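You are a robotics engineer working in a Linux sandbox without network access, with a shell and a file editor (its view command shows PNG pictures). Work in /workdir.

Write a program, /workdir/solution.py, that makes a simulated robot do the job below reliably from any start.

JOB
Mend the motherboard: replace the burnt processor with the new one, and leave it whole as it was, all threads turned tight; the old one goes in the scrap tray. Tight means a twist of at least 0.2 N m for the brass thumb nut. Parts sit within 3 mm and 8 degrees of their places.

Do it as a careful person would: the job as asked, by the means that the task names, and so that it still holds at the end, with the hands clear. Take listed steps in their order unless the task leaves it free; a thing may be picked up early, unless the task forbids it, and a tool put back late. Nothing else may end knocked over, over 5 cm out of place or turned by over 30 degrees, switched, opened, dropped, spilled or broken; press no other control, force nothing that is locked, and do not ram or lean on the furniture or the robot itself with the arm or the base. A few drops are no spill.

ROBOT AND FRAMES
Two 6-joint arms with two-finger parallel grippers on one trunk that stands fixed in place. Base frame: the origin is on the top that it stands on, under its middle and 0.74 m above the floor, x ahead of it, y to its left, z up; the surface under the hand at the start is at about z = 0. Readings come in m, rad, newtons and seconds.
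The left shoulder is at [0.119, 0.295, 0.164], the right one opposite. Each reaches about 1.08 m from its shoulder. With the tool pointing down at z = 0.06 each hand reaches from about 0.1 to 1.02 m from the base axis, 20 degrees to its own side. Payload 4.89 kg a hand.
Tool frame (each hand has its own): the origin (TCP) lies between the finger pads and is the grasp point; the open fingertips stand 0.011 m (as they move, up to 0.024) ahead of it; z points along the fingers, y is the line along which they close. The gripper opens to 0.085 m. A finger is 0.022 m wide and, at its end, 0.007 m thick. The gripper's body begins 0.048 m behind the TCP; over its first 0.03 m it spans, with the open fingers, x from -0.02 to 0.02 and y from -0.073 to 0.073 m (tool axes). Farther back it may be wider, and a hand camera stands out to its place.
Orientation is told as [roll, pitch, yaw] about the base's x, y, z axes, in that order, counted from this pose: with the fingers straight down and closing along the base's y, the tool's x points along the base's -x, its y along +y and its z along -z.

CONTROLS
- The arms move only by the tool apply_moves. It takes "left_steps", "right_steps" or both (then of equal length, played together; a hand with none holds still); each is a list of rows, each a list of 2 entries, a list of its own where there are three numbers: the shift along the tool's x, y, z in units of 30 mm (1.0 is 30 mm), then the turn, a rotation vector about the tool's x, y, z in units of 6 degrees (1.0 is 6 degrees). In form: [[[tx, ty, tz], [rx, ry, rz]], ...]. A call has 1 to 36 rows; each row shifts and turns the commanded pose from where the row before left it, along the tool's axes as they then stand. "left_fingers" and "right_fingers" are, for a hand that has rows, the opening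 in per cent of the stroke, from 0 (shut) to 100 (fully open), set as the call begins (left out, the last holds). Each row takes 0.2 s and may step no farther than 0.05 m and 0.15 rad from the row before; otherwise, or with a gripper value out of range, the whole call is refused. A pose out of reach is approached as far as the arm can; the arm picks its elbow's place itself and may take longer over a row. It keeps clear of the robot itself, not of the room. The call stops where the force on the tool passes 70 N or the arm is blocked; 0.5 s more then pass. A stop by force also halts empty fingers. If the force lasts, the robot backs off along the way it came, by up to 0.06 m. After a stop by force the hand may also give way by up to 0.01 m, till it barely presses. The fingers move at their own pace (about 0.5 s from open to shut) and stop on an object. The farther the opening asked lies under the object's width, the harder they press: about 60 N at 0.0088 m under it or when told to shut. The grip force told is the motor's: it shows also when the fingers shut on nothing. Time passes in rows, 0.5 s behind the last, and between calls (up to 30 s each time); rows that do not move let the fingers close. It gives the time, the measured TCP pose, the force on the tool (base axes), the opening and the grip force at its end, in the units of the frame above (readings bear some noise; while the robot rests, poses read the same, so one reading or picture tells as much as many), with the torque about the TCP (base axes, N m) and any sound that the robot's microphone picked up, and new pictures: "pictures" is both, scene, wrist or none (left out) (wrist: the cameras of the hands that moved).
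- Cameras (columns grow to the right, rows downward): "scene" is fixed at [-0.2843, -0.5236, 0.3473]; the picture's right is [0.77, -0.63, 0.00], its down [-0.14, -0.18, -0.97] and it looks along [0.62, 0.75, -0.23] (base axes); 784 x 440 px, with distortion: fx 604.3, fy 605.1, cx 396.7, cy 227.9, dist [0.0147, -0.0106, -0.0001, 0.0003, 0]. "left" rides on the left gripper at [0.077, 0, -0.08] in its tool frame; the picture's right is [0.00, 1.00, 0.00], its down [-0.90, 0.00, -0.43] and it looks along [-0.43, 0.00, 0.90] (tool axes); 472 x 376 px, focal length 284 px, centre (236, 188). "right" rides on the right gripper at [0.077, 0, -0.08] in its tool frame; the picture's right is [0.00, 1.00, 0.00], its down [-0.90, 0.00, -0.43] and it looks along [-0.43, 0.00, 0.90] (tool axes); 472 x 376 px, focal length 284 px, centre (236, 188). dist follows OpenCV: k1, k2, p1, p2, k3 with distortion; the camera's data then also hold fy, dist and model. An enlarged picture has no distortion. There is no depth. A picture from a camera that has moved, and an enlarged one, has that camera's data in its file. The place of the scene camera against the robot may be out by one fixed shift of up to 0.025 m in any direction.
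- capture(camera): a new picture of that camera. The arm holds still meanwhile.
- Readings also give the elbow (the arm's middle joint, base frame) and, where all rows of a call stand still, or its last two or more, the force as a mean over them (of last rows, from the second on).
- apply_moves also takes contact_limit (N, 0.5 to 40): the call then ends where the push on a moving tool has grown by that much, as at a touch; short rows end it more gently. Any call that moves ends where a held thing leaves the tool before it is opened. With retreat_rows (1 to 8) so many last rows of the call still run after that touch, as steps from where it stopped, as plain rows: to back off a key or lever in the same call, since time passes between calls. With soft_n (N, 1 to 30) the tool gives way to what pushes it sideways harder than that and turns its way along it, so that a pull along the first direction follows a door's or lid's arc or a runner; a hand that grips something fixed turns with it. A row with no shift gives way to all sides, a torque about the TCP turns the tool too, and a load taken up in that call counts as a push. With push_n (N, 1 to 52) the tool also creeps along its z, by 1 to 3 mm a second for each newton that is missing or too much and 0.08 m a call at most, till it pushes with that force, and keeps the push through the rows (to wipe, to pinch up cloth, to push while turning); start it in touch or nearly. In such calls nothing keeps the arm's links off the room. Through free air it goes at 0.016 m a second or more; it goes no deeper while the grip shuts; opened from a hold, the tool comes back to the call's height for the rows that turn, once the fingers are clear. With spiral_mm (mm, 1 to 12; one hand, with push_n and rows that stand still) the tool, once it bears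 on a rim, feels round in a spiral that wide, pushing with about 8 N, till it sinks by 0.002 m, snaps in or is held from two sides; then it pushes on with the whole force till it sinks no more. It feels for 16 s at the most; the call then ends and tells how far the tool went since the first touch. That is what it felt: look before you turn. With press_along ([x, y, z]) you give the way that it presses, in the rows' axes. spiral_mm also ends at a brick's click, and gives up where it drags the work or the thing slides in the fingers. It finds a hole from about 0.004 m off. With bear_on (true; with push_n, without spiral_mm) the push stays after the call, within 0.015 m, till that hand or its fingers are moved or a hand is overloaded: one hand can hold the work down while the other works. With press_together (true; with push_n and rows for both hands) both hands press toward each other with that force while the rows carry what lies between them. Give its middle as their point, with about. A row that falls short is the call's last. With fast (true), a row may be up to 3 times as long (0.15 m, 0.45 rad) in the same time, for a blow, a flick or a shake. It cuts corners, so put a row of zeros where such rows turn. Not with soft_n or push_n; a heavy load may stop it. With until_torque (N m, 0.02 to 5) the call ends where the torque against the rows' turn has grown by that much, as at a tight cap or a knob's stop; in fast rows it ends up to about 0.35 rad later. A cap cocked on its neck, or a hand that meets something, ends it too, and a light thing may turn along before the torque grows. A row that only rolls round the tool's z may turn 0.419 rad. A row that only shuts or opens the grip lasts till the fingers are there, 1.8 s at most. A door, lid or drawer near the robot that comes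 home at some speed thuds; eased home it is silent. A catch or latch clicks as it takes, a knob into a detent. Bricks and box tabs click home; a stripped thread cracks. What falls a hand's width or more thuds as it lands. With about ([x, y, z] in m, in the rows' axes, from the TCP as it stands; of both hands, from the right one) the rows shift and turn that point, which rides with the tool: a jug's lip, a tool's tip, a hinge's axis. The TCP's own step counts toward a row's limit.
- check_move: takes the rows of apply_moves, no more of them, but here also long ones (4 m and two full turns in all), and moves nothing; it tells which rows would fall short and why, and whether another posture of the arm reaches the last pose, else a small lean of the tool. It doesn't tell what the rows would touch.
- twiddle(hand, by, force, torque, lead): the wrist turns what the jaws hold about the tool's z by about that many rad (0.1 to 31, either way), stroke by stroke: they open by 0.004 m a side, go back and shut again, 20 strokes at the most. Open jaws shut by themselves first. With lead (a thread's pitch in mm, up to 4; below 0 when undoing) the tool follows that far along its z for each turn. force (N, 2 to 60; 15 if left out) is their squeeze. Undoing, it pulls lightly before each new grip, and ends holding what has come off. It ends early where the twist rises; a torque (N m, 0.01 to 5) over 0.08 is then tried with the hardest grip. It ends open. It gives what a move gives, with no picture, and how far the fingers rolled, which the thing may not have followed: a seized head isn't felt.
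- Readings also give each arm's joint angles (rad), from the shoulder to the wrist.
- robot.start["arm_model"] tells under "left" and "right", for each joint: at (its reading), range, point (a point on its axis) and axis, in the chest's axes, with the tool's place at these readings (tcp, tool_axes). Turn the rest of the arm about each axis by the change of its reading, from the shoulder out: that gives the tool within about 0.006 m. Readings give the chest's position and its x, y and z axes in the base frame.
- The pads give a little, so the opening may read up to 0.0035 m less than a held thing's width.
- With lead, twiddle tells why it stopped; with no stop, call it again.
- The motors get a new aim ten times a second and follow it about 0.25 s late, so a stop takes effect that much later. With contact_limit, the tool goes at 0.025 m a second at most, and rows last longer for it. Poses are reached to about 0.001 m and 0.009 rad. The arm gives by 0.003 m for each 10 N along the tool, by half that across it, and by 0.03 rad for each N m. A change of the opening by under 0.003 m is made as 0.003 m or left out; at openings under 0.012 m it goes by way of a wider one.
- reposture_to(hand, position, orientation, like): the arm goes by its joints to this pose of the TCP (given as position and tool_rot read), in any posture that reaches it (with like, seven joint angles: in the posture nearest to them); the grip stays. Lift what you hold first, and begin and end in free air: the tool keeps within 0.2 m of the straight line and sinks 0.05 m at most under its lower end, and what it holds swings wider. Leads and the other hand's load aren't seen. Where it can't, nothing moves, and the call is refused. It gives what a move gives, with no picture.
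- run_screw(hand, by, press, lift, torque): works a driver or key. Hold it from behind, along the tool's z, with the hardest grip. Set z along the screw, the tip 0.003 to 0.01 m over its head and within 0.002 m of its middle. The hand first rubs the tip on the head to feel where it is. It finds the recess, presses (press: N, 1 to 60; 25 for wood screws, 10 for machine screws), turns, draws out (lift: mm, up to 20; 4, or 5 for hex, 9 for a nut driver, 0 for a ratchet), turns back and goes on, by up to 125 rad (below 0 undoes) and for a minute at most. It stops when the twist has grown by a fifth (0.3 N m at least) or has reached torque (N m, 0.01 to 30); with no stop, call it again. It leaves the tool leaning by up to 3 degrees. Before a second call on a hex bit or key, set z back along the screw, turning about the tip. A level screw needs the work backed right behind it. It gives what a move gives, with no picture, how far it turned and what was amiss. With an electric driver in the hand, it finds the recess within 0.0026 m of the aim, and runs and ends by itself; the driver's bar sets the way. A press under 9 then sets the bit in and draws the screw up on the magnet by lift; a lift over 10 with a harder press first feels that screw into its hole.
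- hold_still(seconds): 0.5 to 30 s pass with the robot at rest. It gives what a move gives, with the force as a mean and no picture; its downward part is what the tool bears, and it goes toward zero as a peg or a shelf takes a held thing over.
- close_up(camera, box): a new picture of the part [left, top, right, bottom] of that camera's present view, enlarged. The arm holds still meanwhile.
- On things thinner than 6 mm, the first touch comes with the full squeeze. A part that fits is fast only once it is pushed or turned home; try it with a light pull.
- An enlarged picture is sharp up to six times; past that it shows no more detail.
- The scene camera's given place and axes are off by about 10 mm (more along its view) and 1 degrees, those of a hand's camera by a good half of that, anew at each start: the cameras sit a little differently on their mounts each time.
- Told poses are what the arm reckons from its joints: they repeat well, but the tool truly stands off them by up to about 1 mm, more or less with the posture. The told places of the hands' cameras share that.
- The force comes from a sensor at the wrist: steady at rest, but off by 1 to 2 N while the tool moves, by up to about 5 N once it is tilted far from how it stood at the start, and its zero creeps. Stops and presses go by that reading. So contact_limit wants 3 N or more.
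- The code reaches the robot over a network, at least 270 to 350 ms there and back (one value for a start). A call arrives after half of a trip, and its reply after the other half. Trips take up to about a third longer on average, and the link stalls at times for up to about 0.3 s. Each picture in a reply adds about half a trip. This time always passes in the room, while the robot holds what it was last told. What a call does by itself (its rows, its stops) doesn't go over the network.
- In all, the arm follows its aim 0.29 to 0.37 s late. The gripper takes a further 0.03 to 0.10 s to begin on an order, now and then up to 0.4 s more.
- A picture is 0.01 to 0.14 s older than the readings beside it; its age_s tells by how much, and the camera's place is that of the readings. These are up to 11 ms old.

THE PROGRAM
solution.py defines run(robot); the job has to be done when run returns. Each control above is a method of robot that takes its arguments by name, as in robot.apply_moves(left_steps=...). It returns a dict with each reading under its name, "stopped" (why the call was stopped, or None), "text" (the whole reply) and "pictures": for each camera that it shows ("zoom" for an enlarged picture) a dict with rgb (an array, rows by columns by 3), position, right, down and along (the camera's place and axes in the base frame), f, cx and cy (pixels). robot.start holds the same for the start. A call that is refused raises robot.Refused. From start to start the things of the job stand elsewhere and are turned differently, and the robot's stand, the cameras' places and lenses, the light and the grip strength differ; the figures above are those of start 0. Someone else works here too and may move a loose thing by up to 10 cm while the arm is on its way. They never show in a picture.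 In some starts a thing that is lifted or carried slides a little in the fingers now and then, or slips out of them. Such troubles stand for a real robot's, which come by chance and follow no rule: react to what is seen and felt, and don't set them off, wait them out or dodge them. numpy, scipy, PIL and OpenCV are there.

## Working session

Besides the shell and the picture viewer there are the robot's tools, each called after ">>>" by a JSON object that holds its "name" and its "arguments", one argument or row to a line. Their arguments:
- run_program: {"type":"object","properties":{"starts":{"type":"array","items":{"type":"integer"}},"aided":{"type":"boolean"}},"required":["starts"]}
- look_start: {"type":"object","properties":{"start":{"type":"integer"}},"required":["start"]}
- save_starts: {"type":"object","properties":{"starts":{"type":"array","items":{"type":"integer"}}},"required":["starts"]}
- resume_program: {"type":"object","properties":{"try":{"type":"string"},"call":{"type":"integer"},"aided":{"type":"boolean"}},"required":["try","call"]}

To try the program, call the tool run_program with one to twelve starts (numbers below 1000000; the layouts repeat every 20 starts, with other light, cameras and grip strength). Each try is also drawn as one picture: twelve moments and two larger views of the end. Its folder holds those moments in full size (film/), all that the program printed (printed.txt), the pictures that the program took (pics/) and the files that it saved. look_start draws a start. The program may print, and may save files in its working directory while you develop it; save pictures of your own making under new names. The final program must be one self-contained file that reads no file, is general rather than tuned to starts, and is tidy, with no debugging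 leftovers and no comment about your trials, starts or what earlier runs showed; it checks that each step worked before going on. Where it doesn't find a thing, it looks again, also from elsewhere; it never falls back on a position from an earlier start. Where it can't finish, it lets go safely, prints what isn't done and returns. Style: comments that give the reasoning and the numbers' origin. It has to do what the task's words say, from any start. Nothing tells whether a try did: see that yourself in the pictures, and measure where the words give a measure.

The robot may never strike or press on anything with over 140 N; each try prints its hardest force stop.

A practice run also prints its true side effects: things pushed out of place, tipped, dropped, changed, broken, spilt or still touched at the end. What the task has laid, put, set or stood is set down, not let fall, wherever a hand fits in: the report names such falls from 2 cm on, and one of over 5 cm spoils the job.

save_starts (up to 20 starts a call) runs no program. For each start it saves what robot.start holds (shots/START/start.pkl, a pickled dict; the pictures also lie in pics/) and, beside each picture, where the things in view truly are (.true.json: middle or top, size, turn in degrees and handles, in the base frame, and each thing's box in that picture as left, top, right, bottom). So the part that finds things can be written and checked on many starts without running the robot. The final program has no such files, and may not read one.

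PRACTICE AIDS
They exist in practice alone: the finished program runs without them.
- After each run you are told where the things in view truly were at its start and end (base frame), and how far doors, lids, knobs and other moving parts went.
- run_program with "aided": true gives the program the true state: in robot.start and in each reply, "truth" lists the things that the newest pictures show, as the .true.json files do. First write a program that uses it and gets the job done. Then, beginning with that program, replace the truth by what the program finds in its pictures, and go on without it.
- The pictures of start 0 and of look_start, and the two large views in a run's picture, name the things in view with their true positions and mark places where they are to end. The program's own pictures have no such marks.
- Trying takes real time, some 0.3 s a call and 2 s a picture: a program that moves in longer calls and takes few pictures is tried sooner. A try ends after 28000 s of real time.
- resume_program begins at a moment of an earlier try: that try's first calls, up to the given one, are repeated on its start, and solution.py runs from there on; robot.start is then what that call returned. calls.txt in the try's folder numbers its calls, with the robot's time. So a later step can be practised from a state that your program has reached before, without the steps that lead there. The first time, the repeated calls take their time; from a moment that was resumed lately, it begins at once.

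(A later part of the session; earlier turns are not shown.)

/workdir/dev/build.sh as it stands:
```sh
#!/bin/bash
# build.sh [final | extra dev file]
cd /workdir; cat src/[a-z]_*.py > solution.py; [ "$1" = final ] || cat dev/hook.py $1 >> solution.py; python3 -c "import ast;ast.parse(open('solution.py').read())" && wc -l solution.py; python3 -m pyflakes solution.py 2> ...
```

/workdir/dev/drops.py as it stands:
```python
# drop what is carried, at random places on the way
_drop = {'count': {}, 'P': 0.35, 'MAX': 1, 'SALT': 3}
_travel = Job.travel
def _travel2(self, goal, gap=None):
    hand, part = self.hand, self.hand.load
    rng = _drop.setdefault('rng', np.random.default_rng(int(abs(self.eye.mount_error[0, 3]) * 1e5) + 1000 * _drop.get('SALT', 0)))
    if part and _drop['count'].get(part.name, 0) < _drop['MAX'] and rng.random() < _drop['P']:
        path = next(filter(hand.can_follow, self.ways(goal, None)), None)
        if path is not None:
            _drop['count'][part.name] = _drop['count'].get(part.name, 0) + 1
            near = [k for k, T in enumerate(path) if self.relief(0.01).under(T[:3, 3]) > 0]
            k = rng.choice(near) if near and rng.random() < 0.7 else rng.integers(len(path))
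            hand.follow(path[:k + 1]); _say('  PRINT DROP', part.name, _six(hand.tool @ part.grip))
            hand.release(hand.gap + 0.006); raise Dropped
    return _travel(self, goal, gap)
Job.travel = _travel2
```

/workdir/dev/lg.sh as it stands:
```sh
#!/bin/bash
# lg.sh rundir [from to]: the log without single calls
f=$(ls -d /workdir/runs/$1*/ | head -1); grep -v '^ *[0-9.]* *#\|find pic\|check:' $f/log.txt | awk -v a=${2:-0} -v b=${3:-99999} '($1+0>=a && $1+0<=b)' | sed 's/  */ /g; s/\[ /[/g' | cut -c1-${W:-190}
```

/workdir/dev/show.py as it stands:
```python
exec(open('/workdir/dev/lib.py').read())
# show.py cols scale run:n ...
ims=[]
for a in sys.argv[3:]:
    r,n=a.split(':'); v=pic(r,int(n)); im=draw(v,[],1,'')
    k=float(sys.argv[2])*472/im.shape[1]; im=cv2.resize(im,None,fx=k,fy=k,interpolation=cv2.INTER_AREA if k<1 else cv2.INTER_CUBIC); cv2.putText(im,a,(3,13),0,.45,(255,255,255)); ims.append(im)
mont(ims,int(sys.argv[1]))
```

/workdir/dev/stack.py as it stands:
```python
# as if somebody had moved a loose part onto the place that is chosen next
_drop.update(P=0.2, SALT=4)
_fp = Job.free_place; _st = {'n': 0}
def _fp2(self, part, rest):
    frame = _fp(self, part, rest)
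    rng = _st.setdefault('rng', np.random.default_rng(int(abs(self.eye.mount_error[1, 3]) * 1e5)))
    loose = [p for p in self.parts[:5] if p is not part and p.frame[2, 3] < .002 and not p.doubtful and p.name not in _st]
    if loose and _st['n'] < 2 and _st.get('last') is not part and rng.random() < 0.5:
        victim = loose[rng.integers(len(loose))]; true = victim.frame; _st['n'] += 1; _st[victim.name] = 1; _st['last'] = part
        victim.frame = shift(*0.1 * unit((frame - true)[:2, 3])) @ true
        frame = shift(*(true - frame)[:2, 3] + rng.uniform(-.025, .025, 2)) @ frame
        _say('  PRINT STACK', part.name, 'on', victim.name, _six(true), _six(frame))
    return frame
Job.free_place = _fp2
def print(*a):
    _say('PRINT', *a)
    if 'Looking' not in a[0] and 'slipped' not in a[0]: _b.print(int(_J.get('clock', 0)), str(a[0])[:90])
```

>>> {"name": "resume_program", "arguments": {
  "try": "043_start411",
  "call": 590,
  "aided": true
}}

```text
start 411: the program ran to its end; ended at 1345 s after 114 calls; force stops 0; side effects: none; picture: runs/045_start411/film.png
truly, at the start (base frame, m): new processor middle [0.044, -0.143, 0.019], turned -61.0 degrees; heat sink middle [0.165, 0.05, 0.044], turned -90.0 degrees; clamp bar middle [0.165, 0.05, 0.06], turned -90.0 degrees; brass thumb nut middle [0.165, 0.1, 0.073], turned -90.0 degrees; brass thumb nut middle [0.165, 0.0, 0.073], turned -90.0 degrees; cooling fan middle [0.165, 0.05, 0.083], turned -90.0 degrees; scrap tray inside top [0.25, -0.22, 0.004], turned -90.0 degrees; cooler leaflet middle [0.51, -0.023, 0.133], turned -107.0 degrees
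truly, at the end (base frame, m): new processor middle [0.044, -0.143, 0.019], turned -61.0 degrees; heat sink middle [0.48, -0.37, 0.013], turned -90.0 degrees; clamp bar middle [0.36, -0.34, 0.005], turned 39.0 degrees; brass thumb nut middle [0.141, -0.15, 0.008], turned 58.0 degrees; brass thumb nut middle [0.153, -0.1, 0.008], turned 52.0 degrees; cooling fan middle [0.213, 0.277, 0.015], turned 30.0 degrees; burnt processor middle [0.251, -0.219, 0.007], turned -90.0 degrees; scrap tray inside top [0.25, -0.22, 0.004], turned -90.0 degrees; scrap tray middle [0.25, -0.22, 0.013], turned -90.0 degrees; pink pad middle [0.044, -0.143, 0.008], turned -61.0 degrees; cooler leaflet middle [0.51, -0.023, 0.133], turned -107.0 degrees
1133 Looking for the burnt processor.
1190 Looking for the burnt processor.
1262 Looking for the burnt processor.
1340 steps done
```

>>> {"name": "resume_program", "arguments": {
  "try": "043_start417",
  "call": 136,
  "aided": true
}}

```text
start 417: the program ran to its end; ended at 1219 s after 470 calls; force stops 0; side effects: none; picture: runs/046_start417/film.png
truly, at the start (base frame, m): new processor middle [0.104, 0.0, 0.019], turned -71.0 degrees; heat sink middle [0.165, 0.15, 0.044], turned -90.0 degrees; clamp bar middle [0.165, 0.15, 0.06], turned -90.0 degrees; brass thumb nut middle [0.165, 0.2, 0.073], turned -90.0 degrees; brass thumb nut middle [0.165, 0.1, 0.073], turned -90.0 degrees; cooling fan middle [0.165, 0.15, 0.083], turned -90.0 degrees; scrap tray inside top [0.25, -0.12, 0.004], turned -90.0 degrees; cooler leaflet middle [0.496, 0.034, 0.133], turned -95.0 degrees; scrap tray middle [0.25, -0.12, 0.013], turned -90.0 degrees; pink pad middle [0.104, 0.0, 0.008], turned -71.0 degrees
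truly, at the end (base frame, m): new processor middle [0.104, 0.0, 0.019], turned -71.0 degrees; heat sink middle [0.165, 0.15, 0.044], turned -90.0 degrees; clamp bar middle [0.165, 0.15, 0.06], turned -90.0 degrees; brass thumb nut middle [0.165, 0.2, 0.073], turned -90.0 degrees; brass thumb nut middle [0.281, -0.24, 0.008], turned 174.0 degrees; cooling fan middle [0.13, -0.12, 0.015], turned -90.0 degrees; scrap tray inside top [0.253, -0.12, 0.004], turned -91.0 degrees; scrap tray middle [0.253, -0.12, 0.013], turned -91.0 degrees; cooler leaflet middle [0.498, 0.033, 0.133], turned -95.0 degrees; pink pad middle [0.104, 0.0, 0.008], turned -71.0 degrees
0 Looking for the first thumb nut.
300 Looking for the first thumb nut.
355 Looking for the fan.
765 Looking for the first thumb nut.
834 Looking for the first thumb nut.
909 Looking for the first thumb nut.
1019 Looking for the first thumb nut.
1093 Looking for the first thumb nut.
1214 steps done
```

>>> {"name": "resume_program", "arguments": {
  "try": "043_start413",
  "call": 242,
  "aided": true
}}

```text
start 413: the program ran to its end; ended at 707 s after 149 calls; force stops 0; side effects: none; picture: runs/047_start413/film.png
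truly, at the start (base frame, m): new processor middle [0.075, -0.166, 0.019], turned -72.0 degrees; heat sink middle [0.165, 0.05, 0.044], turned -90.0 degrees; clamp bar middle [0.165, 0.05, 0.06], turned -90.0 degrees; brass thumb nut middle [0.165, 0.1, 0.073], turned -90.0 degrees; brass thumb nut middle [0.165, 0.0, 0.073], turned -90.0 degrees; cooling fan middle [0.165, 0.05, 0.083], turned -90.0 degrees; scrap tray inside top [0.25, -0.22, 0.004], turned -90.0 degrees; cooler leaflet middle [0.51, 0.042, 0.133], turned -85.0 degrees; scrap tray middle [0.25, -0.22, 0.013], turned -90.0 degrees
truly, at the end (base frame, m): new processor middle [0.075, -0.166, 0.019], turned -72.0 degrees; heat sink middle [0.165, 0.05, 0.044], turned -90.0 degrees; clamp bar middle [0.165, 0.05, 0.06], turned -90.0 degrees; brass thumb nut middle [0.165, 0.1, 0.073], turned -90.0 degrees; brass thumb nut middle [0.2, -0.1, 0.008], turned -5.0 degrees; cooling fan middle [0.268, 0.257, 0.015], turned -111.0 degrees; scrap tray inside top [0.25, -0.22, 0.004], turned -90.0 degrees; scrap tray middle [0.25, -0.22, 0.013], turned -90.0 degrees; pink pad middle [0.075, -0.166, 0.008], turned -72.0 degrees; cooler leaflet middle [0.511, 0.042, 0.133], turned -85.0 degrees
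0 Looking for the first thumb nut.
443 Looking for the first thumb nut.
489 Looking for the fan.
542 The first thumb nut has slipped out of the fingers.
544 Looking for the first thumb nut.
569 Looking for the first thumb nut.
643 Looking for the first thumb nut.
702 steps done
```

>>> {"name": "resume_program", "arguments": {
  "try": "043_start416",
  "call": 313,
  "aided": true
}}

```text
start 416: the program ran to its end; ended at 838 s after 154 calls; force stops 0; side effects: none; picture: runs/048_start416/film.png
truly, at the start (base frame, m): new processor middle [0.04, -0.11, 0.019], turned -118.0 degrees; heat sink middle [0.165, 0.1, 0.044], turned -90.0 degrees; clamp bar middle [0.165, 0.1, 0.06], turned -90.0 degrees; brass thumb nut middle [0.165, 0.15, 0.073], turned -90.0 degrees; brass thumb nut middle [0.165, 0.05, 0.073], turned -90.0 degrees; cooling fan middle [0.165, 0.1, 0.083], turned -90.0 degrees; cooler leaflet middle [0.488, 0.101, 0.133], turned -102.0 degrees
truly, at the end (base frame, m): new processor middle [0.165, 0.1, 0.029], turned -90.0 degrees; clamp bar middle [0.5, -0.24, 0.005], turned -90.0 degrees; brass thumb nut middle [0.15, -0.14, 0.008], turned 164.0 degrees; brass thumb nut middle [0.17, -0.051, 0.008], turned 72.0 degrees; cooling fan middle [0.376, -0.226, 0.015], turned -84.0 degrees; burnt processor middle [0.25, -0.17, 0.007], turned -180.0 degrees; scrap tray inside top [0.25, -0.17, 0.004], turned -90.0 degrees; cooler leaflet middle [0.488, 0.101, 0.133], turned -102.0 degrees; pink pad middle [0.04, -0.11, 0.008], turned -118.0 degrees; scrap tray middle [0.25, -0.17, 0.013], turned -90.0 degrees
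0 Looking for the new processor.
621 Looking for the fan.
671 Looking for the new processor.
754 Looking for the new processor.
833 steps done
```

```bash
cd /workdir; W=150 dev/lg.sh 046 340 770 | grep -v 'Looking\|LOCATE\|FREE' | sed 's/at \[[^]]*\] pic//' | grep -v '\[\] T' | head -24; echo; W=150 dev/lg.sh 048 | grep -v 'Looking\|LOCATE\|FREE\|SUSP' | sed 's/at \[[^]]*\] pic//' | tail -24
```

```text
 349.7 SIGHT scrap tray True [252.1 -120.8 0.2][0. 0. -91.3] T 
 355.1 SIGHT fan False [159.6 -24.7 0. ][0. 0. 0.] T 
 360.1 SUSPECTS pic 44 [[160, 31, 25], [101, 164, 0], [179, 32, 25]] T 
 383.2 INSPECT fan False  56 best mid [168.8 53.4 76.6] tilt 90 col 0.29 met 0.45 t 7 T 
 413.2 INSPECT fan False  72 best mid [81.1 218.7 -23.9] tilt 109 col 0.76 met 0.38 t 8 T 
 445.8 INSPECT fan False  84 best mid [223.2 42.5 8.7] tilt 84 col 0.61 met 0.35 t 8 T 
 476.9 INSPECT fan False  96 best mid [118.8 9. 57.4] tilt 90 col 0.29 met 0.35 t 8 T 
 491.2 SUSPECTS pic 100 [[275, 107, 0], [275, 140, 0], [275, 83, 0]] T 
 515.7 INSPECT fan False  112 best mid [277.3 134.1 -19.1] tilt 90 col 0.88 met 0.33 t 8 T 
 546.9 INSPECT fan False  124 best mid [277.7 152.1 -18.6] tilt 90 col 0.93 met 0.38 t 8 T 
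 578.1 INSPECT fan False  136 best mid [281.3 82.8 -7.8] tilt 72 col 0.99 met 0.32 t 7 T 
 592.3 SUSPECTS pic 140 [[256, 82, 0], [257, 150, 0], [274, 92, 0]] T 
 615.8 INSPECT fan False  152 best mid [279.1 81. -11.6] tilt 84 col 0.97 met 0.30 t 7 T 
 646.6 INSPECT fan False  164 best mid [278.8 143.4 -13. ] tilt 84 col 0.89 met 0.34 t 7 T 
 660.8 SUSPECTS pic 168 [[93, 168, 0], [93, 141, 0], [93, 127, 0]] T 
 679.7 INSPECT fan False  183 best mid [80.8 203. -25.1] tilt 110 col 0.72 met 0.45 t 8 T 
 695.8 SUSPECTS pic 187 [[129, -119, 0], [282, 43, 25], [282, 22, 25]] T 
 720.9 INSPECT fan True  199 best mid [129.3 -119.8 14.8] tilt 0 col 0.83 met 0.86 t 7 took mid [129. -120. 15.] tilt 0 T 
 737.6 SIGHT new processor True [104.6 -1.3 15.9][0.1 0. 18.8] T 
 752.9 PLACE [230. -10. 16.][152.7 -95.3 -0. ]
 752.9 SET_DOWN first thumb nut
 769.6 SUSPECTS pic 226 [[230, -11, 0]] T 

 616.5 SIGHT scrap tray True [250. -169.8 -0.1][-0. -0. -90.1] T [250 -170 13] y-90.0 t0
 621.6 SIGHT fan False [420. -306. 0.][0. 0. 0.] T [376 -226 15] y-84.0 t0
 644.4 INSPECT fan True  47 best mid [375.8 -226. 14.8] tilt 0 col 0.68 met 0.78 t 7 took mid [376. -226. 15.] tilt 0 T [376 -2
 660.1 SIGHT clamp bar True [500.1 -240.2 0.1][0.1 0. 0.2] T [500 -240 5] y-90.0 t0
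 665.3 SIGHT heat sink True [330.3 -339.5 0.2][0. 0. 0.4] T [330 -339 13] y-90.0 t0
 671.7 SIGHT burnt processor True [250.2 -169.5 3.8][-0. 0. -89.8] T [250 -170 7] y-180.0 t0
 695.8 INSPECT new processor True  75 best mid [355.1 -232.2 14.5] tilt 0 col 0.74 met 0.90 t 4 took mid [355. -232. 14.] tilt 
 695.8 SET_RIGHT new processor
 695.8 TAKE_STOCK new processor
 708.0 SIGHT scrap tray True [249.8 -169.8 -0.2][-0. -0.1 -90.1] T [250 -170 13] y-90.0 t0
 712.9 SIGHT fan True [375.7 -226.1 -0.1][-0.1 0. 5.6] T [376 -226 15] y-84.0 t0
 717.6 SIGHT clamp bar True [500. -240.1 0.2][0.1 0. 0.3] T [500 -240 5] y-90.0 t0
 722.6 SIGHT heat sink True [330.5 -339.3 0.2][0. 0. 0.4] T [330 -339 13] y-90.0 t0
 729.0 SIGHT burnt processor True [250.2 -169.3 3.8][-0. 0. -89.7] T [250 -170 7] y-180.0 t0
 742.9 PLACE [440. -340. 0.][-0. 0. -19.]
 742.9 SET_DOWN new processor
 780.5 INSPECT new processor True  124 best mid [440.4 -339.7 2.3] tilt 0 col 1.00 met 0.92 t 4 took mid [440. -340. 3.] tilt 0 
 797.8 GRIP new processor [440.5 -339.6 -0.2][-0.1 0. -18.7] in tool [-0.1 0.2 24.2] T [440 -340 3] y-109.0 t0
 800.3 OFFER new processor
 812.0 HELD new processor change [0. -0. 0.1][0.1 -0.1 0.1] middle [165.6 100.5 46.8][0.2 -0.3 0. ] T [165 100 47] y-90.0 t0
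 820.8 HELD new processor change [0.1 0.1 0.1][-0. -0.1 0.1] middle [165.1 100.6 28.9][0. -0.1 0.1] T [165 100 29] y-90.0 t0
 833.7 MISFIT new processor 0.68 [0.1 0. -0.2][0. 1.4 -0.1] T [165 100 29] y-90.0 t0
 833.7 PRINT steps done
 833.7 WITHDRAW 
```

```bash
cd /workdir; cp -r src src_v9; head -30 dev/audit.py; timeout 570 python3 dev/audit.py 0 1 2 3 4 5 6 7 8 9 > /tmp/a1.txt 2>&1 & timeout 570 python3 dev/audit.py 10 11 12 13 14 15 16 17 18 19 > /tmp/a2.txt 2>&1; wait; cat /tmp/a1.txt /tmp/a2.txt | cut -c1-170 | head -50
```

```text
"""whole job on a fake robot with each layout's map; least true clearance on every travel"""
exec(open('/workdir/dev/state.py').read())
import re
def find(views,shape,guess,*a,**k): return Fit(guess,1,1)
def find_all(*a,**k): return []
def refine(views,shape,guess,*a,**k): return Fit(guess,1,1)
def as_seen(v,s,f): return s
R.capture=lambda s,**k: dict(pictures={'right':s.start['pictures']['right']},text='')
R.close_up=lambda s,**k: dict(pictures={'zoom':s.start['pictures']['right']},text='')
R.twiddle=lambda s,**k: dict(s.rep,stopped=None,text='torque asked for')
def dense(shape):
    out=[]
    for (n,o),h in zip(shape.solids,shape.hulls):
        g=lattice(*map(np.linspace,h.min(0)[:2],h.max(0)[:2],(np.ptp(h,axis=0)[:2]//.003+2).astype(int)),[h[:,2].min()]); out+=[h,g[(g@n.T<o+1e-4).all(1)]]
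    return np.concatenate(out)
def dense_hand(gap):
    i,t=gap/2/MM,tip_lead(gap)/MM
    f=np.r_[lattice(span(11,2.2),i+np.arange(0,8,2.5),[t]),lattice(span(12,3),i+np.arange(0,14,3),[t-30]),lattice(span(19,3),i+np.arange(0,31,3),[t-45]),lattice(span(20,4),np.arange(0,74,4),[-48])]
    cam=np.array([[x,y,-84+(x-56)*18/42] for y in span(24,4) for x in np.arange(56,99,3)])
    return np.r_[f,f*[1,-1,1],cam]*MM
_f=Hand.follow; worst={}
_t=Job.travel
def travel(self,g,gap=None):
    J['on']=1; r=_t(self,g,gap); J['on']=0
    if not r: print('   no way',six(g@DOWN))
    return r
Job.travel=travel; J={}
def follow(self,path,gap=None,**o):
    if J.get('on'):
        j=J['j']; rel=j.relief(0); pts=dense_hand(gap or self.gap)
0 035_start220 {'empty': 35, 'fan': 12, 'first': 12, 'second': 12, 'clamp': 12, 'heat': 12, 'burnt': 12, 'new': 12}
1 043_start401 {'empty': 35, 'fan': 12, 'first': 12, 'second': 12, 'clamp': 12, 'heat': 12, 'burnt': 12, 'new': 12}
2 043_start402 {'empty': 35, 'fan': 12, 'first': 12, 'second': 12, 'clamp': 12, 'heat': 12, 'burnt': 12, 'new': 12}
3 043_start403 {'empty': 31, 'fan': 12, 'first': 12, 'second': 12, 'clamp': 12, 'heat': 12, 'burnt': 12, 'new': 12}
4 016_start4 {'empty': 35, 'fan': 12, 'first': 12, 'second': 12, 'clamp': 12, 'heat': 12, 'burnt': 12, 'new': 12}
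5 043_start405 {'empty': 35, 'fan': 12, 'first': 12, 'second': 12, 'clamp': 12, 'heat': 12, 'burnt': 12, 'new': 12}
   no way [ 560.  -360.    45.5] [ 0.  0. 90.]
6 043_start406 {'empty': 28, 'fan': 12, 'first': 12, 'second': 12, 'clamp': 12, 'heat': 12, 'burnt': 12, 'new': 12}
7 015_start7 {'empty': 32, 'fan': 12, 'first': 12, 'second': 12, 'clamp': 12, 'heat': 12, 'burnt': 12, 'new': 15}
8 043_start408 {'empty': 34, 'fan': 12, 'first': 12, 'second': 12, 'clamp': 12, 'heat': 12, 'burnt': 12, 'new': 12}
9 043_start409 {'empty': 32, 'fan': 12, 'first': 12, 'second': 12, 'clamp': 12, 'heat': 12, 'burnt': 12, 'new': 12}
10 016_start10 {'empty': 28, 'fan': 12, 'first': 12, 'second': 12, 'clamp': 12, 'heat': 12, 'burnt': 12, 'new': 12}
11 043_start411 {'empty': 35, 'fan': 13, 'first': 12, 'second': 12, 'clamp': 12, 'heat': 12, 'burnt': 12, 'new': 12}
12 017_start12 {'empty': 35, 'fan': 12, 'first': 12, 'second': 12, 'clamp': 12, 'heat': 12, 'burnt': 12, 'new': 12}
13 043_start413 {'empty': 35, 'fan': 12, 'first': 12, 'second': 12, 'clamp': 12, 'heat': 12, 'burnt': 12, 'new': 12}
14 035_start234 {'empty': 31, 'fan': 12, 'first': 12, 'second': 12, 'clamp': 12, 'heat': 12, 'burnt': 12, 'new': 12}
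15 035_start295 {'empty': 31, 'fan': 12, 'first': 12, 'second': 12, 'clamp': 12, 'heat': 12, 'burnt': 12, 'new': 12}
16 043_start416 {'empty': 28, 'fan': 12, 'first': 12, 'second': 12, 'clamp': 12, 'heat': 12, 'burnt': 12, 'new': 12}
17 043_start417 {'empty': 35, 'fan': 12, 'first': 12, 'second': 12, 'clamp': 12, 'heat': 12, 'burnt': 12, 'new': 12}
18 043_start418 {'empty': 33, 'fan': 12, 'first': 12, 'second': 12, 'clamp': 12, 'heat': 12, 'burnt': 12, 'new': 12}
19 021_start19 {'empty': 35, 'fan': 12, 'first': 12, 'second': 12, 'clamp': 12, 'heat': 12, 'burnt': 12, 'new': 12}
```

```bash
cd /workdir; sed -i 's/P=0.2, SALT=4/P=0.22, SALT=5/' dev/stack.py; dev/build.sh "dev/drops.py dev/stack.py"; df -h /workdir | tail -1; du -sh runs
```

```text
2216 solution.py
/dev/vda        252G  3.3G   78G   5% /
1.4G	runs
```

>>> {"name": "run_program", "arguments": {
  "starts": [420,421,422,424,427,430,432,434,435,436,437,439],
  "aided": true
}}

```text
start 420: the program ran to its end; ended at 1052 s after 515 calls; force stops 0; side effects: none; picture: runs/049_start420/film.png
truly, at the start (base frame, m): new processor middle [0.105, -0.071, 0.019], turned -55.0 degrees; heat sink middle [0.165, 0.15, 0.044], turned -90.0 degrees; clamp bar middle [0.165, 0.15, 0.06], turned -90.0 degrees; brass thumb nut middle [0.165, 0.2, 0.073], turned -90.0 degrees; brass thumb nut middle [0.165, 0.1, 0.073], turned -90.0 degrees; cooling fan middle [0.165, 0.15, 0.083], turned -90.0 degrees; scrap tray inside top [0.25, -0.12, 0.004], turned -90.0 degrees; cooler leaflet middle [0.414, 0.262, 0.133], turned -86.0 degrees
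truly, at the end (base frame, m): new processor middle [0.105, -0.071, 0.019], turned -55.0 degrees; heat sink middle [0.165, 0.15, 0.044], turned -90.0 degrees; clamp bar middle [0.165, 0.15, 0.06], turned -90.0 degrees; brass thumb nut middle [0.244, -0.067, 0.015], turned -2.0 degrees; brass thumb nut middle [0.22, -0.011, 0.008], turned 61.0 degrees; cooling fan middle [0.37, -0.08, 0.015], turned -90.0 degrees; scrap tray inside top [0.25, -0.117, 0.004], turned -90.0 degrees; cooler leaflet middle [0.414, 0.262, 0.133], turned -86.0 degrees
1046 Stopped: cannot find the second thumb nut. Not done: the second thumb nut taken off; the c

start 421: the program ran to its end; ended at 964 s after 473 calls; force stops 0; side effects: none; picture: runs/049_start421/film.png
truly, at the start (base frame, m): new processor middle [0.089, -0.095, 0.019], turned -108.0 degrees; heat sink middle [0.165, 0.05, 0.044], turned -90.0 degrees; clamp bar middle [0.165, 0.05, 0.06], turned -90.0 degrees; brass thumb nut middle [0.165, 0.1, 0.073], turned -90.0 degrees; brass thumb nut middle [0.165, 0.0, 0.073], turned -90.0 degrees; cooling fan middle [0.165, 0.05, 0.083], turned -90.0 degrees; scrap tray inside top [0.25, -0.22, 0.004], turned -90.0 degrees; cooler leaflet middle [0.421, 0.094, 0.133], turned -97.0 degrees
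truly, at the end (base frame, m): new processor middle [0.089, -0.095, 0.019], turned -108.0 degrees; heat sink middle [0.165, 0.05, 0.044], turned -90.0 degrees; clamp bar middle [0.15, -0.123, 0.007], turned -80.0 degrees; brass thumb nut middle [0.331, -0.341, 0.008], turned 75.0 degrees; brass thumb nut middle [0.18, -0.1, 0.008], turned 146.0 degrees; cooling fan middle [0.38, -0.241, 0.015], turned -90.0 degrees; scrap tray inside top [0.25, -0.22, 0.004], turned -90.0 degrees; scrap tray middle [0.25, -0.22, 0.013], turned -90.0 degrees; cooler leaflet middle [0.421, 0.094, 0.133], turned -97.0 degrees
959 Stopped: cannot reach the clamp bar. Not done: the clamp bar taken off; the heat sink take

start 422: the program ran to its end; ended at 1780 s after 899 calls; force stops 0; side effects: none; picture: runs/049_start422/film.png
truly, at the start (base frame, m): new processor middle [0.029, -0.203, 0.019], turned -59.0 degrees; heat sink middle [0.165, -0.05, 0.044], turned -90.0 degrees; clamp bar middle [0.165, -0.05, 0.06], turned -90.0 degrees; brass thumb nut middle [0.165, 0.0, 0.073], turned -90.0 degrees; brass thumb nut middle [0.165, -0.1, 0.073], turned -90.0 degrees; cooling fan middle [0.165, -0.05, 0.083], turned -90.0 degrees; scrap tray inside top [0.238, -0.237, 0.004], turned 80.0 degrees; cooler leaflet middle [0.497, -0.058, 0.133], turned -110.0 degrees; scrap tray middle [0.238, -0.237, 0.013], turned 80.0 degrees
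truly, at the end (base frame, m): heat sink middle [0.165, -0.05, 0.045], turned -91.0 degrees; clamp bar middle [0.165, -0.05, 0.061], turned -90.0 degrees; brass thumb nut middle [0.165, 0.0, 0.073], turned 48.0 degrees; brass thumb nut middle [0.165, -0.1, 0.073], turned -71.0 degrees; cooling fan middle [0.165, -0.05, 0.083], turned 90.0 degrees; burnt processor middle [0.239, -0.238, 0.007], turned -10.0 degrees; scrap tray inside top [0.238, -0.237, 0.004], turned 80.0 degrees; scrap tray middle [0.238, -0.237, 0.013], turned 80.0 degrees; pink pad middle [0.027, -0.204, 0.008], turned -60.0 degrees; cooler leaflet middle [0.497, -0.058, 0.133], turned -110.0 degrees
1775 The motherboard is mended.

start 424: the program ran to its end; ended at 2030 s after 1047 calls; force stops 0; side effects: none; picture: runs/049_start424/film.png
truly, at the start (base frame, m): new processor middle [0.063, -0.121, 0.019], turned -81.0 degrees; heat sink middle [0.165, 0.05, 0.044], turned -90.0 degrees; clamp bar middle [0.165, 0.05, 0.06], turned -90.0 degrees; brass thumb nut middle [0.165, 0.1, 0.073], turned -90.0 degrees; brass thumb nut middle [0.165, 0.0, 0.073], turned -90.0 degrees; cooling fan middle [0.165, 0.05, 0.083], turned -90.0 degrees; scrap tray inside top [0.25, -0.22, 0.004], turned -90.0 degrees; cooler leaflet middle [0.454, 0.13, 0.133], turned -86.0 degrees
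truly, at the end (base frame, m): heat sink middle [0.165, 0.05, 0.045], turned -90.0 degrees; clamp bar middle [0.165, 0.051, 0.06], turned -90.0 degrees; brass thumb nut middle [0.165, 0.1, 0.073], turned -95.0 degrees; brass thumb nut middle [0.165, 0.0, 0.073], turned 61.0 degrees; cooling fan middle [0.165, 0.05, 0.083], turned -90.0 degrees; burnt processor middle [0.25, -0.219, 0.007], turned -179.0 degrees; scrap tray inside top [0.25, -0.219, 0.004], turned -90.0 degrees; scrap tray middle [0.25, -0.219, 0.013], turned -90.0 degrees; pink pad middle [0.063, -0.121, 0.008], turned -81.0 degrees; cooler leaflet middle [0.454, 0.13, 0.133], turned -86.0 degrees
2025 The motherboard is mended.

start 427: the program ran to its end; ended at 1028 s after 591 calls; force stops 0; side effects: none; picture: runs/049_start427/film.png
truly, at the start (base frame, m): heat sink middle [0.165, -0.05, 0.044], turned -90.0 degrees; clamp bar middle [0.165, -0.05, 0.06], turned -90.0 degrees; brass thumb nut middle [0.165, 0.0, 0.073], turned -90.0 degrees; brass thumb nut middle [0.165, -0.1, 0.073], turned -90.0 degrees; cooling fan middle [0.165, -0.05, 0.083], turned -90.0 degrees; cooler leaflet middle [0.405, 0.067, 0.133], turned -82.0 degrees; scrap tray middle [0.25, -0.32, 0.013], turned -90.0 degrees
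truly, at the end (base frame, m): heat sink middle [0.165, -0.05, 0.045], turned -90.0 degrees; clamp bar middle [0.165, -0.049, 0.061], turned -90.0 degrees; brass thumb nut middle [0.199, -0.045, 0.028], turned 138.0 degrees; cooling fan middle [0.367, -0.271, 0.015], turned -89.0 degrees; burnt processor middle [0.25, -0.319, 0.007], turned -180.0 degrees; scrap tray inside top [0.25, -0.32, 0.004], turned -90.0 degrees; cooler leaflet middle [0.405, 0.067, 0.133], turned -82.0 degrees; pink pad middle [0.008, -0.202, 0.008], turned -125.0 degrees; scrap tray middle [0.25, -0.32, 0.013], turned -90.0 degrees
1015 Stopped: cannot reach the first thumb nut. Not done: the first thumb nut screwed on; the s

start 430: the program ran to its end; ended at 2018 s after 1079 calls; force stops 0; side effects: none; picture: runs/049_start430/film.png
truly, at the start (base frame, m): new processor middle [0.06, -0.121, 0.019], turned -57.0 degrees; heat sink middle [0.165, 0.05, 0.044], turned -90.0 degrees; clamp bar middle [0.165, 0.05, 0.06], turned -90.0 degrees; brass thumb nut middle [0.165, 0.1, 0.073], turned -90.0 degrees; brass thumb nut middle [0.165, 0.0, 0.073], turned -90.0 degrees; cooling fan middle [0.165, 0.05, 0.083], turned -90.0 degrees; scrap tray inside top [0.25, -0.22, 0.004], turned -90.0 degrees; cooler leaflet middle [0.387, 0.16, 0.133], turned -88.0 degrees
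truly, at the end (base frame, m): heat sink middle [0.165, 0.05, 0.044], turned -91.0 degrees; clamp bar middle [0.164, 0.051, 0.06], turned -90.0 degrees; brass thumb nut middle [0.165, 0.1, 0.073], turned 17.0 degrees; brass thumb nut middle [0.165, 0.0, 0.073], turned -37.0 degrees; cooling fan middle [0.165, 0.05, 0.083], turned -90.0 degrees; burnt processor middle [0.25, -0.22, 0.007], turned -180.0 degrees; scrap tray inside top [0.25, -0.22, 0.004], turned -90.0 degrees; scrap tray middle [0.25, -0.22, 0.013], turned -90.0 degrees; pink pad middle [0.061, -0.121, 0.008], turned -57.0 degrees; cooler leaflet middle [0.387, 0.16, 0.133], turned -88.0 degrees
2013 The motherboard is mended.

start 432: the program ran to its end; ended at 1654 s after 851 calls; force stops 0; side effects: none; picture: runs/049_start432/film.png
truly, at the start (base frame, m): new processor middle [0.066, -0.118, 0.019], turned -99.0 degrees; heat sink middle [0.165, 0.05, 0.044], turned -90.0 degrees; clamp bar middle [0.165, 0.05, 0.06], turned -90.0 degrees; brass thumb nut middle [0.165, 0.1, 0.073], turned -90.0 degrees; brass thumb nut middle [0.165, 0.0, 0.073], turned -90.0 degrees; cooling fan middle [0.165, 0.05, 0.083], turned -90.0 degrees; burnt processor middle [0.165, 0.05, 0.029], turned -90.0 degrees; cooler leaflet middle [0.398, 0.162, 0.133], turned -97.0 degrees
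truly, at the end (base frame, m): heat sink middle [0.165, 0.05, 0.044], turned -90.0 degrees; clamp bar middle [0.165, 0.051, 0.06], turned -90.0 degrees; brass thumb nut middle [0.165, 0.0, 0.073], turned 76.0 degrees; cooling fan middle [0.165, 0.05, 0.083], turned -90.0 degrees; burnt processor middle [0.251, -0.22, 0.007], turned 0.0 degrees; scrap tray inside top [0.25, -0.22, 0.004], turned -90.0 degrees; scrap tray middle [0.25, -0.22, 0.013], turned -90.0 degrees; pink pad middle [0.066, -0.118, 0.008], turned -99.0 degrees; cooler leaflet middle [0.398, 0.162, 0.133], turned -97.0 degrees
1649 The motherboard is mended.

start 434: the program ran to its end; ended at 1142 s after 634 calls; force stops 0; side effects: none; picture: runs/049_start434/film.png
truly, at the start (base frame, m): new processor middle [0.035, -0.174, 0.019], turned -67.0 degrees; heat sink middle [0.165, 0.05, 0.044], turned -90.0 degrees; clamp bar middle [0.165, 0.05, 0.06], turned -90.0 degrees; brass thumb nut middle [0.165, 0.1, 0.073], turned -90.0 degrees; brass thumb nut middle [0.165, 0.0, 0.073], turned -90.0 degrees; cooling fan middle [0.165, 0.05, 0.083], turned -90.0 degrees; cooler leaflet middle [0.484, 0.078, 0.133], turned -78.0 degrees
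truly, at the end (base frame, m): heat sink middle [0.165, 0.05, 0.045], turned -91.0 degrees; clamp bar middle [0.164, 0.051, 0.061], turned -90.0 degrees; brass thumb nut middle [0.165, 0.1, 0.073], turned -49.0 degrees; brass thumb nut middle [0.165, 0.0, 0.073], turned -94.0 degrees; cooling fan middle [0.165, 0.05, 0.083], turned -90.0 degrees; burnt processor middle [0.251, -0.22, 0.007], turned 0.0 degrees; scrap tray inside top [0.25, -0.219, 0.004], turned -90.0 degrees; scrap tray middle [0.25, -0.219, 0.013], turned -90.0 degrees; pink pad middle [0.036, -0.174, 0.008], turned -67.0 degrees; cooler leaflet middle [0.484, 0.078, 0.133], turned -78.0 degrees
1137 The motherboard is mended.

start 435: the program ran to its end; ended at 1808 s after 918 calls; force stops 0; side effects: none; picture: runs/049_start435/film.png
truly, at the start (base frame, m): new processor middle [0.119, -0.067, 0.019], turned -64.0 degrees; heat sink middle [0.165, 0.15, 0.044], turned -90.0 degrees; clamp bar middle [0.165, 0.15, 0.06], turned -90.0 degrees; brass thumb nut middle [0.165, 0.2, 0.073], turned -90.0 degrees; brass thumb nut middle [0.165, 0.1, 0.073], turned -90.0 degrees; cooling fan middle [0.165, 0.15, 0.083], turned -90.0 degrees; scrap tray inside top [0.25, -0.12, 0.004], turned -90.0 degrees; cooler leaflet middle [0.497, 0.076, 0.133], turned -106.0 degrees
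truly, at the end (base frame, m): heat sink middle [0.165, 0.15, 0.045], turned -90.0 degrees; clamp bar middle [0.165, 0.151, 0.06], turned -90.0 degrees; brass thumb nut middle [0.165, 0.2, 0.073], turned -118.0 degrees; brass thumb nut middle [0.165, 0.1, 0.073], turned -76.0 degrees; cooling fan middle [0.165, 0.15, 0.083], turned -90.0 degrees; burnt processor middle [0.251, -0.12, 0.007], turned 1.0 degrees; scrap tray inside top [0.25, -0.12, 0.004], turned -90.0 degrees; scrap tray middle [0.25, -0.12, 0.013], turned -90.0 degrees; pink pad middle [0.119, -0.067, 0.008], turned -64.0 degrees; cooler leaflet middle [0.497, 0.076, 0.133], turned -106.0 degrees
1803 The motherboard is mended.

start 436: the program ran to its end; ended at 2354 s after 1193 calls; force stops 0; side effects: none; picture: runs/049_start436/film.png
truly, at the start (base frame, m): new processor middle [0.04, -0.11, 0.019], turned -118.0 degrees; heat sink middle [0.165, 0.1, 0.044], turned -90.0 degrees; clamp bar middle [0.165, 0.1, 0.06], turned -90.0 degrees; brass thumb nut middle [0.165, 0.15, 0.073], turned -90.0 degrees; brass thumb nut middle [0.165, 0.05, 0.073], turned -90.0 degrees; cooling fan middle [0.165, 0.1, 0.083], turned -90.0 degrees; scrap tray inside top [0.25, -0.17, 0.004], turned -90.0 degrees; cooler leaflet middle [0.488, 0.101, 0.133], turned -102.0 degrees; scrap tray middle [0.25, -0.17, 0.013], turned -90.0 degrees
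truly, at the end (base frame, m): heat sink middle [0.165, 0.1, 0.045], turned 89.0 degrees; clamp bar middle [0.165, 0.101, 0.061], turned -91.0 degrees; brass thumb nut middle [0.165, 0.15, 0.073], turned -31.0 degrees; brass thumb nut middle [0.165, 0.05, 0.073], turned 143.0 degrees; cooling fan middle [0.165, 0.1, 0.083], turned -90.0 degrees; burnt processor middle [0.25, -0.17, 0.007], turned 1.0 degrees; scrap tray inside top [0.25, -0.17, 0.004], turned -90.0 degrees; scrap tray middle [0.25, -0.17, 0.013], turned -90.0 degrees; pink pad middle [0.04, -0.11, 0.008], turned -118.0 degrees; cooler leaflet middle [0.488, 0.101, 0.133], turned -102.0 degrees
2349 The motherboard is mended.

start 437: the program ran to its end; ended at 2187 s after 1122 calls; force stops 0; side effects: none; picture: runs/049_start437/film.png
truly, at the start (base frame, m): new processor middle [0.104, 0.0, 0.019], turned -71.0 degrees; heat sink middle [0.165, 0.15, 0.044], turned -90.0 degrees; clamp bar middle [0.165, 0.15, 0.06], turned -90.0 degrees; brass thumb nut middle [0.165, 0.2, 0.073], turned -90.0 degrees; brass thumb nut middle [0.165, 0.1, 0.073], turned -90.0 degrees; cooling fan middle [0.165, 0.15, 0.083], turned -90.0 degrees; scrap tray inside top [0.25, -0.12, 0.004], turned -90.0 degrees; cooler leaflet middle [0.496, 0.034, 0.133], turned -95.0 degrees; scrap tray middle [0.25, -0.12, 0.013], turned -90.0 degrees
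truly, at the end (base frame, m): heat sink middle [0.165, 0.15, 0.044], turned -90.0 degrees; clamp bar middle [0.165, 0.149, 0.06], turned -90.0 degrees; brass thumb nut middle [0.165, 0.2, 0.073], turned -81.0 degrees; brass thumb nut middle [0.165, 0.1, 0.073], turned 78.0 degrees; cooling fan middle [0.165, 0.15, 0.083], turned -90.0 degrees; burnt processor middle [0.25, -0.122, 0.007], turned 1.0 degrees; scrap tray inside top [0.25, -0.121, 0.004], turned -90.0 degrees; scrap tray middle [0.25, -0.121, 0.013], turned -90.0 degrees; pink pad middle [0.104, 0.0, 0.008], turned -71.0 degrees; cooler leaflet middle [0.496, 0.034, 0.133], turned -95.0 degrees
2182 The motherboard is mended.

start 439: the program ran to its end; ended at 1305 s after 711 calls; force stops 0; side effects: none; picture: runs/049_start439/film.png
truly, at the start (base frame, m): new processor middle [0.046, -0.147, 0.019], turned -115.0 degrees; heat sink middle [0.165, 0.05, 0.044], turned -90.0 degrees; clamp bar middle [0.165, 0.05, 0.06], turned -90.0 degrees; brass thumb nut middle [0.165, 0.1, 0.073], turned -90.0 degrees; brass thumb nut middle [0.165, 0.0, 0.073], turned -90.0 degrees; cooling fan middle [0.165, 0.05, 0.083], turned -90.0 degrees; scrap tray inside top [0.25, -0.22, 0.004], turned -90.0 degrees; cooler leaflet middle [0.499, 0.067, 0.133], turned -77.0 degrees; scrap tray middle [0.25, -0.22, 0.013], turned -90.0 degrees
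truly, at the end (base frame, m): heat sink middle [0.165, 0.05, 0.045], turned -90.0 degrees; clamp bar middle [0.194, 0.11, 0.027], turned -78.0 degrees; brass thumb nut middle [0.326, -0.378, 0.013], turned 91.0 degrees; brass thumb nut middle [0.353, -0.382, 0.008], turned 109.0 degrees; cooling fan middle [0.379, -0.275, 0.015], turned -84.0 degrees; burnt processor middle [0.25, -0.22, 0.007], turned 1.0 degrees; scrap tray inside top [0.25, -0.22, 0.004], turned -90.0 degrees; scrap tray middle [0.25, -0.22, 0.013], turned -90.0 degrees; pink pad middle [0.046, -0.147, 0.008], turned -115.0 degrees; cooler leaflet middle [0.499, 0.067, 0.133], turned -77.0 degrees
1300 Stopped: cannot reach the clamp bar. Not done: the clamp bar put on; the first thumb nut s
```

```bash
cd /workdir; for n in 421 427 439 420; do echo == $n; W=170 dev/lg.sh "049*$n" | grep 'DROP\|STACK'; W=170 dev/lg.sh "049*$n" | grep -v 'Looking\|LOCATE\|FREE\|SUSP\|TAKE_ST' | sed 's/at \[[^]]*\] pic//' | tail -9 | head -7; done; for n in 421 427 439; do grep 'INSPECT.*True' runs/049_start$n/log.txt | tail -1 | sed "s/.*pic \([0-9]*\).*/049_start$n:\1/"; done > /tmp/l; python3 dev/show.py 3 0.8 $(cat /tmp/l)
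```

```text
== 421
 196.1 PRINT DROP first thumb nut [175.4 -66. 29.4][0.1 -0.4 0.1]
 453.2 PRINT STACK clamp bar on first thumb nut [180.2 -99.9 0. ][0. 0. 0.] [165.3 -121.9 0. ][0. 0. 0.1]
 889.7 SIGHT scrap tray True [250.2 -219.4 -0. ][0.1 -0. 90.1] T [250 -220 13] y-90.0 t0
 894.6 SIGHT fan True [380.5 -240. -0.2][-0.1 0. 0.1] T [380 -241 15] y-90.0 t0
 907.4 SIGHT first thumb nut False [271.2 -141.3 0. ][0. 0. 0.] T [331 -341 8] y75.0 t0 [180 -100 8] y146.0 t0
 944.8 INSPECT first thumb nut True  467 best mid [180.1 -100. 7.8] tilt 0 col 0.81 met 0.90 t 8 took mid [180. -100. 8.] tilt 0 T [331 -341 8] y75.
 959.0 SIGHT second thumb nut True [331.2 -340. 0.1][0. 0. 0.3] T [331 -341 8] y75.0 t0 [180 -100 8] y146.0 t0
 959.0 TOPPLE clamp bar
 959.0 DRAG_OUT clamp bar
== 427
 354.2 PRINT STACK clamp bar on fan [369.4 -270. -0.1][-0. -0. 0.1] [377.9 -246.6 0. ][0. 0. -0.4]
 488.4 PRINT DROP clamp bar [405. -290.3 49.3][-6.5 89.7 6.6]
 957.1 PRINT DROP first thumb nut [170.9 -6.2 105.8][0. -0. 0.]
 957.1 PRINT DROP first thumb nut [170.9 -6.2 105.8][0. -0. 0.]
 959.1 PRINT The first thumb nut has slipped out of the fingers.
 960.7 PICK first thumb nut
 985.7 INSPECT first thumb nut False  577 best mid [188.4 -38.1 45.9] tilt 109 col 0.46 met 0.64 t 8 T [480 -261 8] y61.0 t0 [199 -45 28] y138.0 t168
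1015.3 INSPECT first thumb nut True  589 best mid [199. -44.5 28.6] tilt 169 col 0.70 met 0.71 t 9 took mid [199. -45. 29.] tilt 169 T [480 -261 8] 
1015.3 SET_RIGHT first thumb nut
1015.3 DRAG_OUT first thumb nut
== 439
 190.5 PRINT STACK first thumb nut on fan [380.4 -260.2 -0.1][-0.1 0. 0.1] [371.3 -261.4 0. ][0. 0. -0.1]
 541.1 PRINT STACK second thumb nut on first thumb nut [350.9 -379.4 0. ][0. 0. -90.] [365.3 -389.9 0. ][0. 0. 0.]
 550.1 PRINT DROP second thumb nut [306.2 -325.7 10.7][-0.1 -0.2 0. ]
 747.7 PRINT DROP burnt processor [250.7 -219.3 32.6][-0. -0. 90.2]
 941.7 PRINT DROP clamp bar [181.4 59.9 106.7][0. 0.2 0.4]
1244.6 SIGHT fan True [379.9 -275.2 -0.1][0. -0. 5.6] T [379 -275 15] y-84.0 t0
1250.8 SIGHT first thumb nut False [332.4 -281.2 0. ][0. 0. -90.] T [326 -378 13] y91.0 t90 [353 -382 8] y109.0 t0
1276.9 INSPECT first thumb nut True  701 best mid [326.9 -378.8 13.5] tilt 90 col 0.85 met 0.88 t 6 took mid [327. -379. 13.] tilt 90 T [326 -378 1
1291.6 SIGHT second thumb nut True [353.9 -382.4 0.1][-0. -0. 90.8] T [326 -378 13] y91.0 t90 [353 -382 8] y109.0 t0
1300.1 SIGHT burnt processor True [251.2 -219.9 4. ][0. 0. 90.8] T [250 -220 7] y1.0 t0
1300.1 TOPPLE clamp bar
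1300.1 DRAG_OUT clamp bar
== 420
 198.6 PRINT DROP first thumb nut [166.7 73.6 92.8][0.3 -0.5 0.2]
 568.4 PRINT STACK second thumb nut on first thumb nut [219.7 -10.3 0. ][0. -0. -0.1] [223. 13.1 0. ][0. 0. -0.5]
 724.2 PRINT DROP second thumb nut [243. -63.5 40.4][2.7 -39.2 -167.9]
 725.6 PRINT The second thumb nut has slipped out of the fingers.
 753.0 INSPECT second thumb nut False  380 best mid [244.8 -68.8 12.5] tilt 23 col 0.55 met 0.43 t 9 T [244 -67 15] y-2.0 t44 [220 -11 8] y61.0 t0
 804.9 INSPECT second thumb nut False  406 best mid [135.9 156.9 64. ] tilt 113 col 0.18 met 0.56 t 8 T [244 -67 15] y-2.0 t44 [220 -11 8] y61.0 t0
 855.2 INSPECT second thumb nut False  433 best mid [129.1 187.1 4.1] tilt 73 col 0.23 met 0.55 t 9 T [244 -67 15] y-2.0 t44 [220 -11 8] y61.0 t0
 902.9 INSPECT second thumb nut False  453 best mid [244. -68.1 13.9] tilt 32 col 0.42 met 0.58 t 8 T [244 -67 15] y-2.0 t44 [220 -11 8] y61.0 t0
 942.8 INSPECT second thumb nut False  469 best mid [244.4 -71.3 10.4] tilt 0 col 0.50 met 0.40 t 8 T [244 -67 15] y-2.0 t44 [220 -11 8] y61.0 t0
 983.1 INSPECT second thumb nut False  485 best mid [244.6 -71.1 10.7] tilt 0 col 0.55 met 0.41 t 7 T [244 -67 15] y-2.0 t44 [220 -11 8] y61.0 t0
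```

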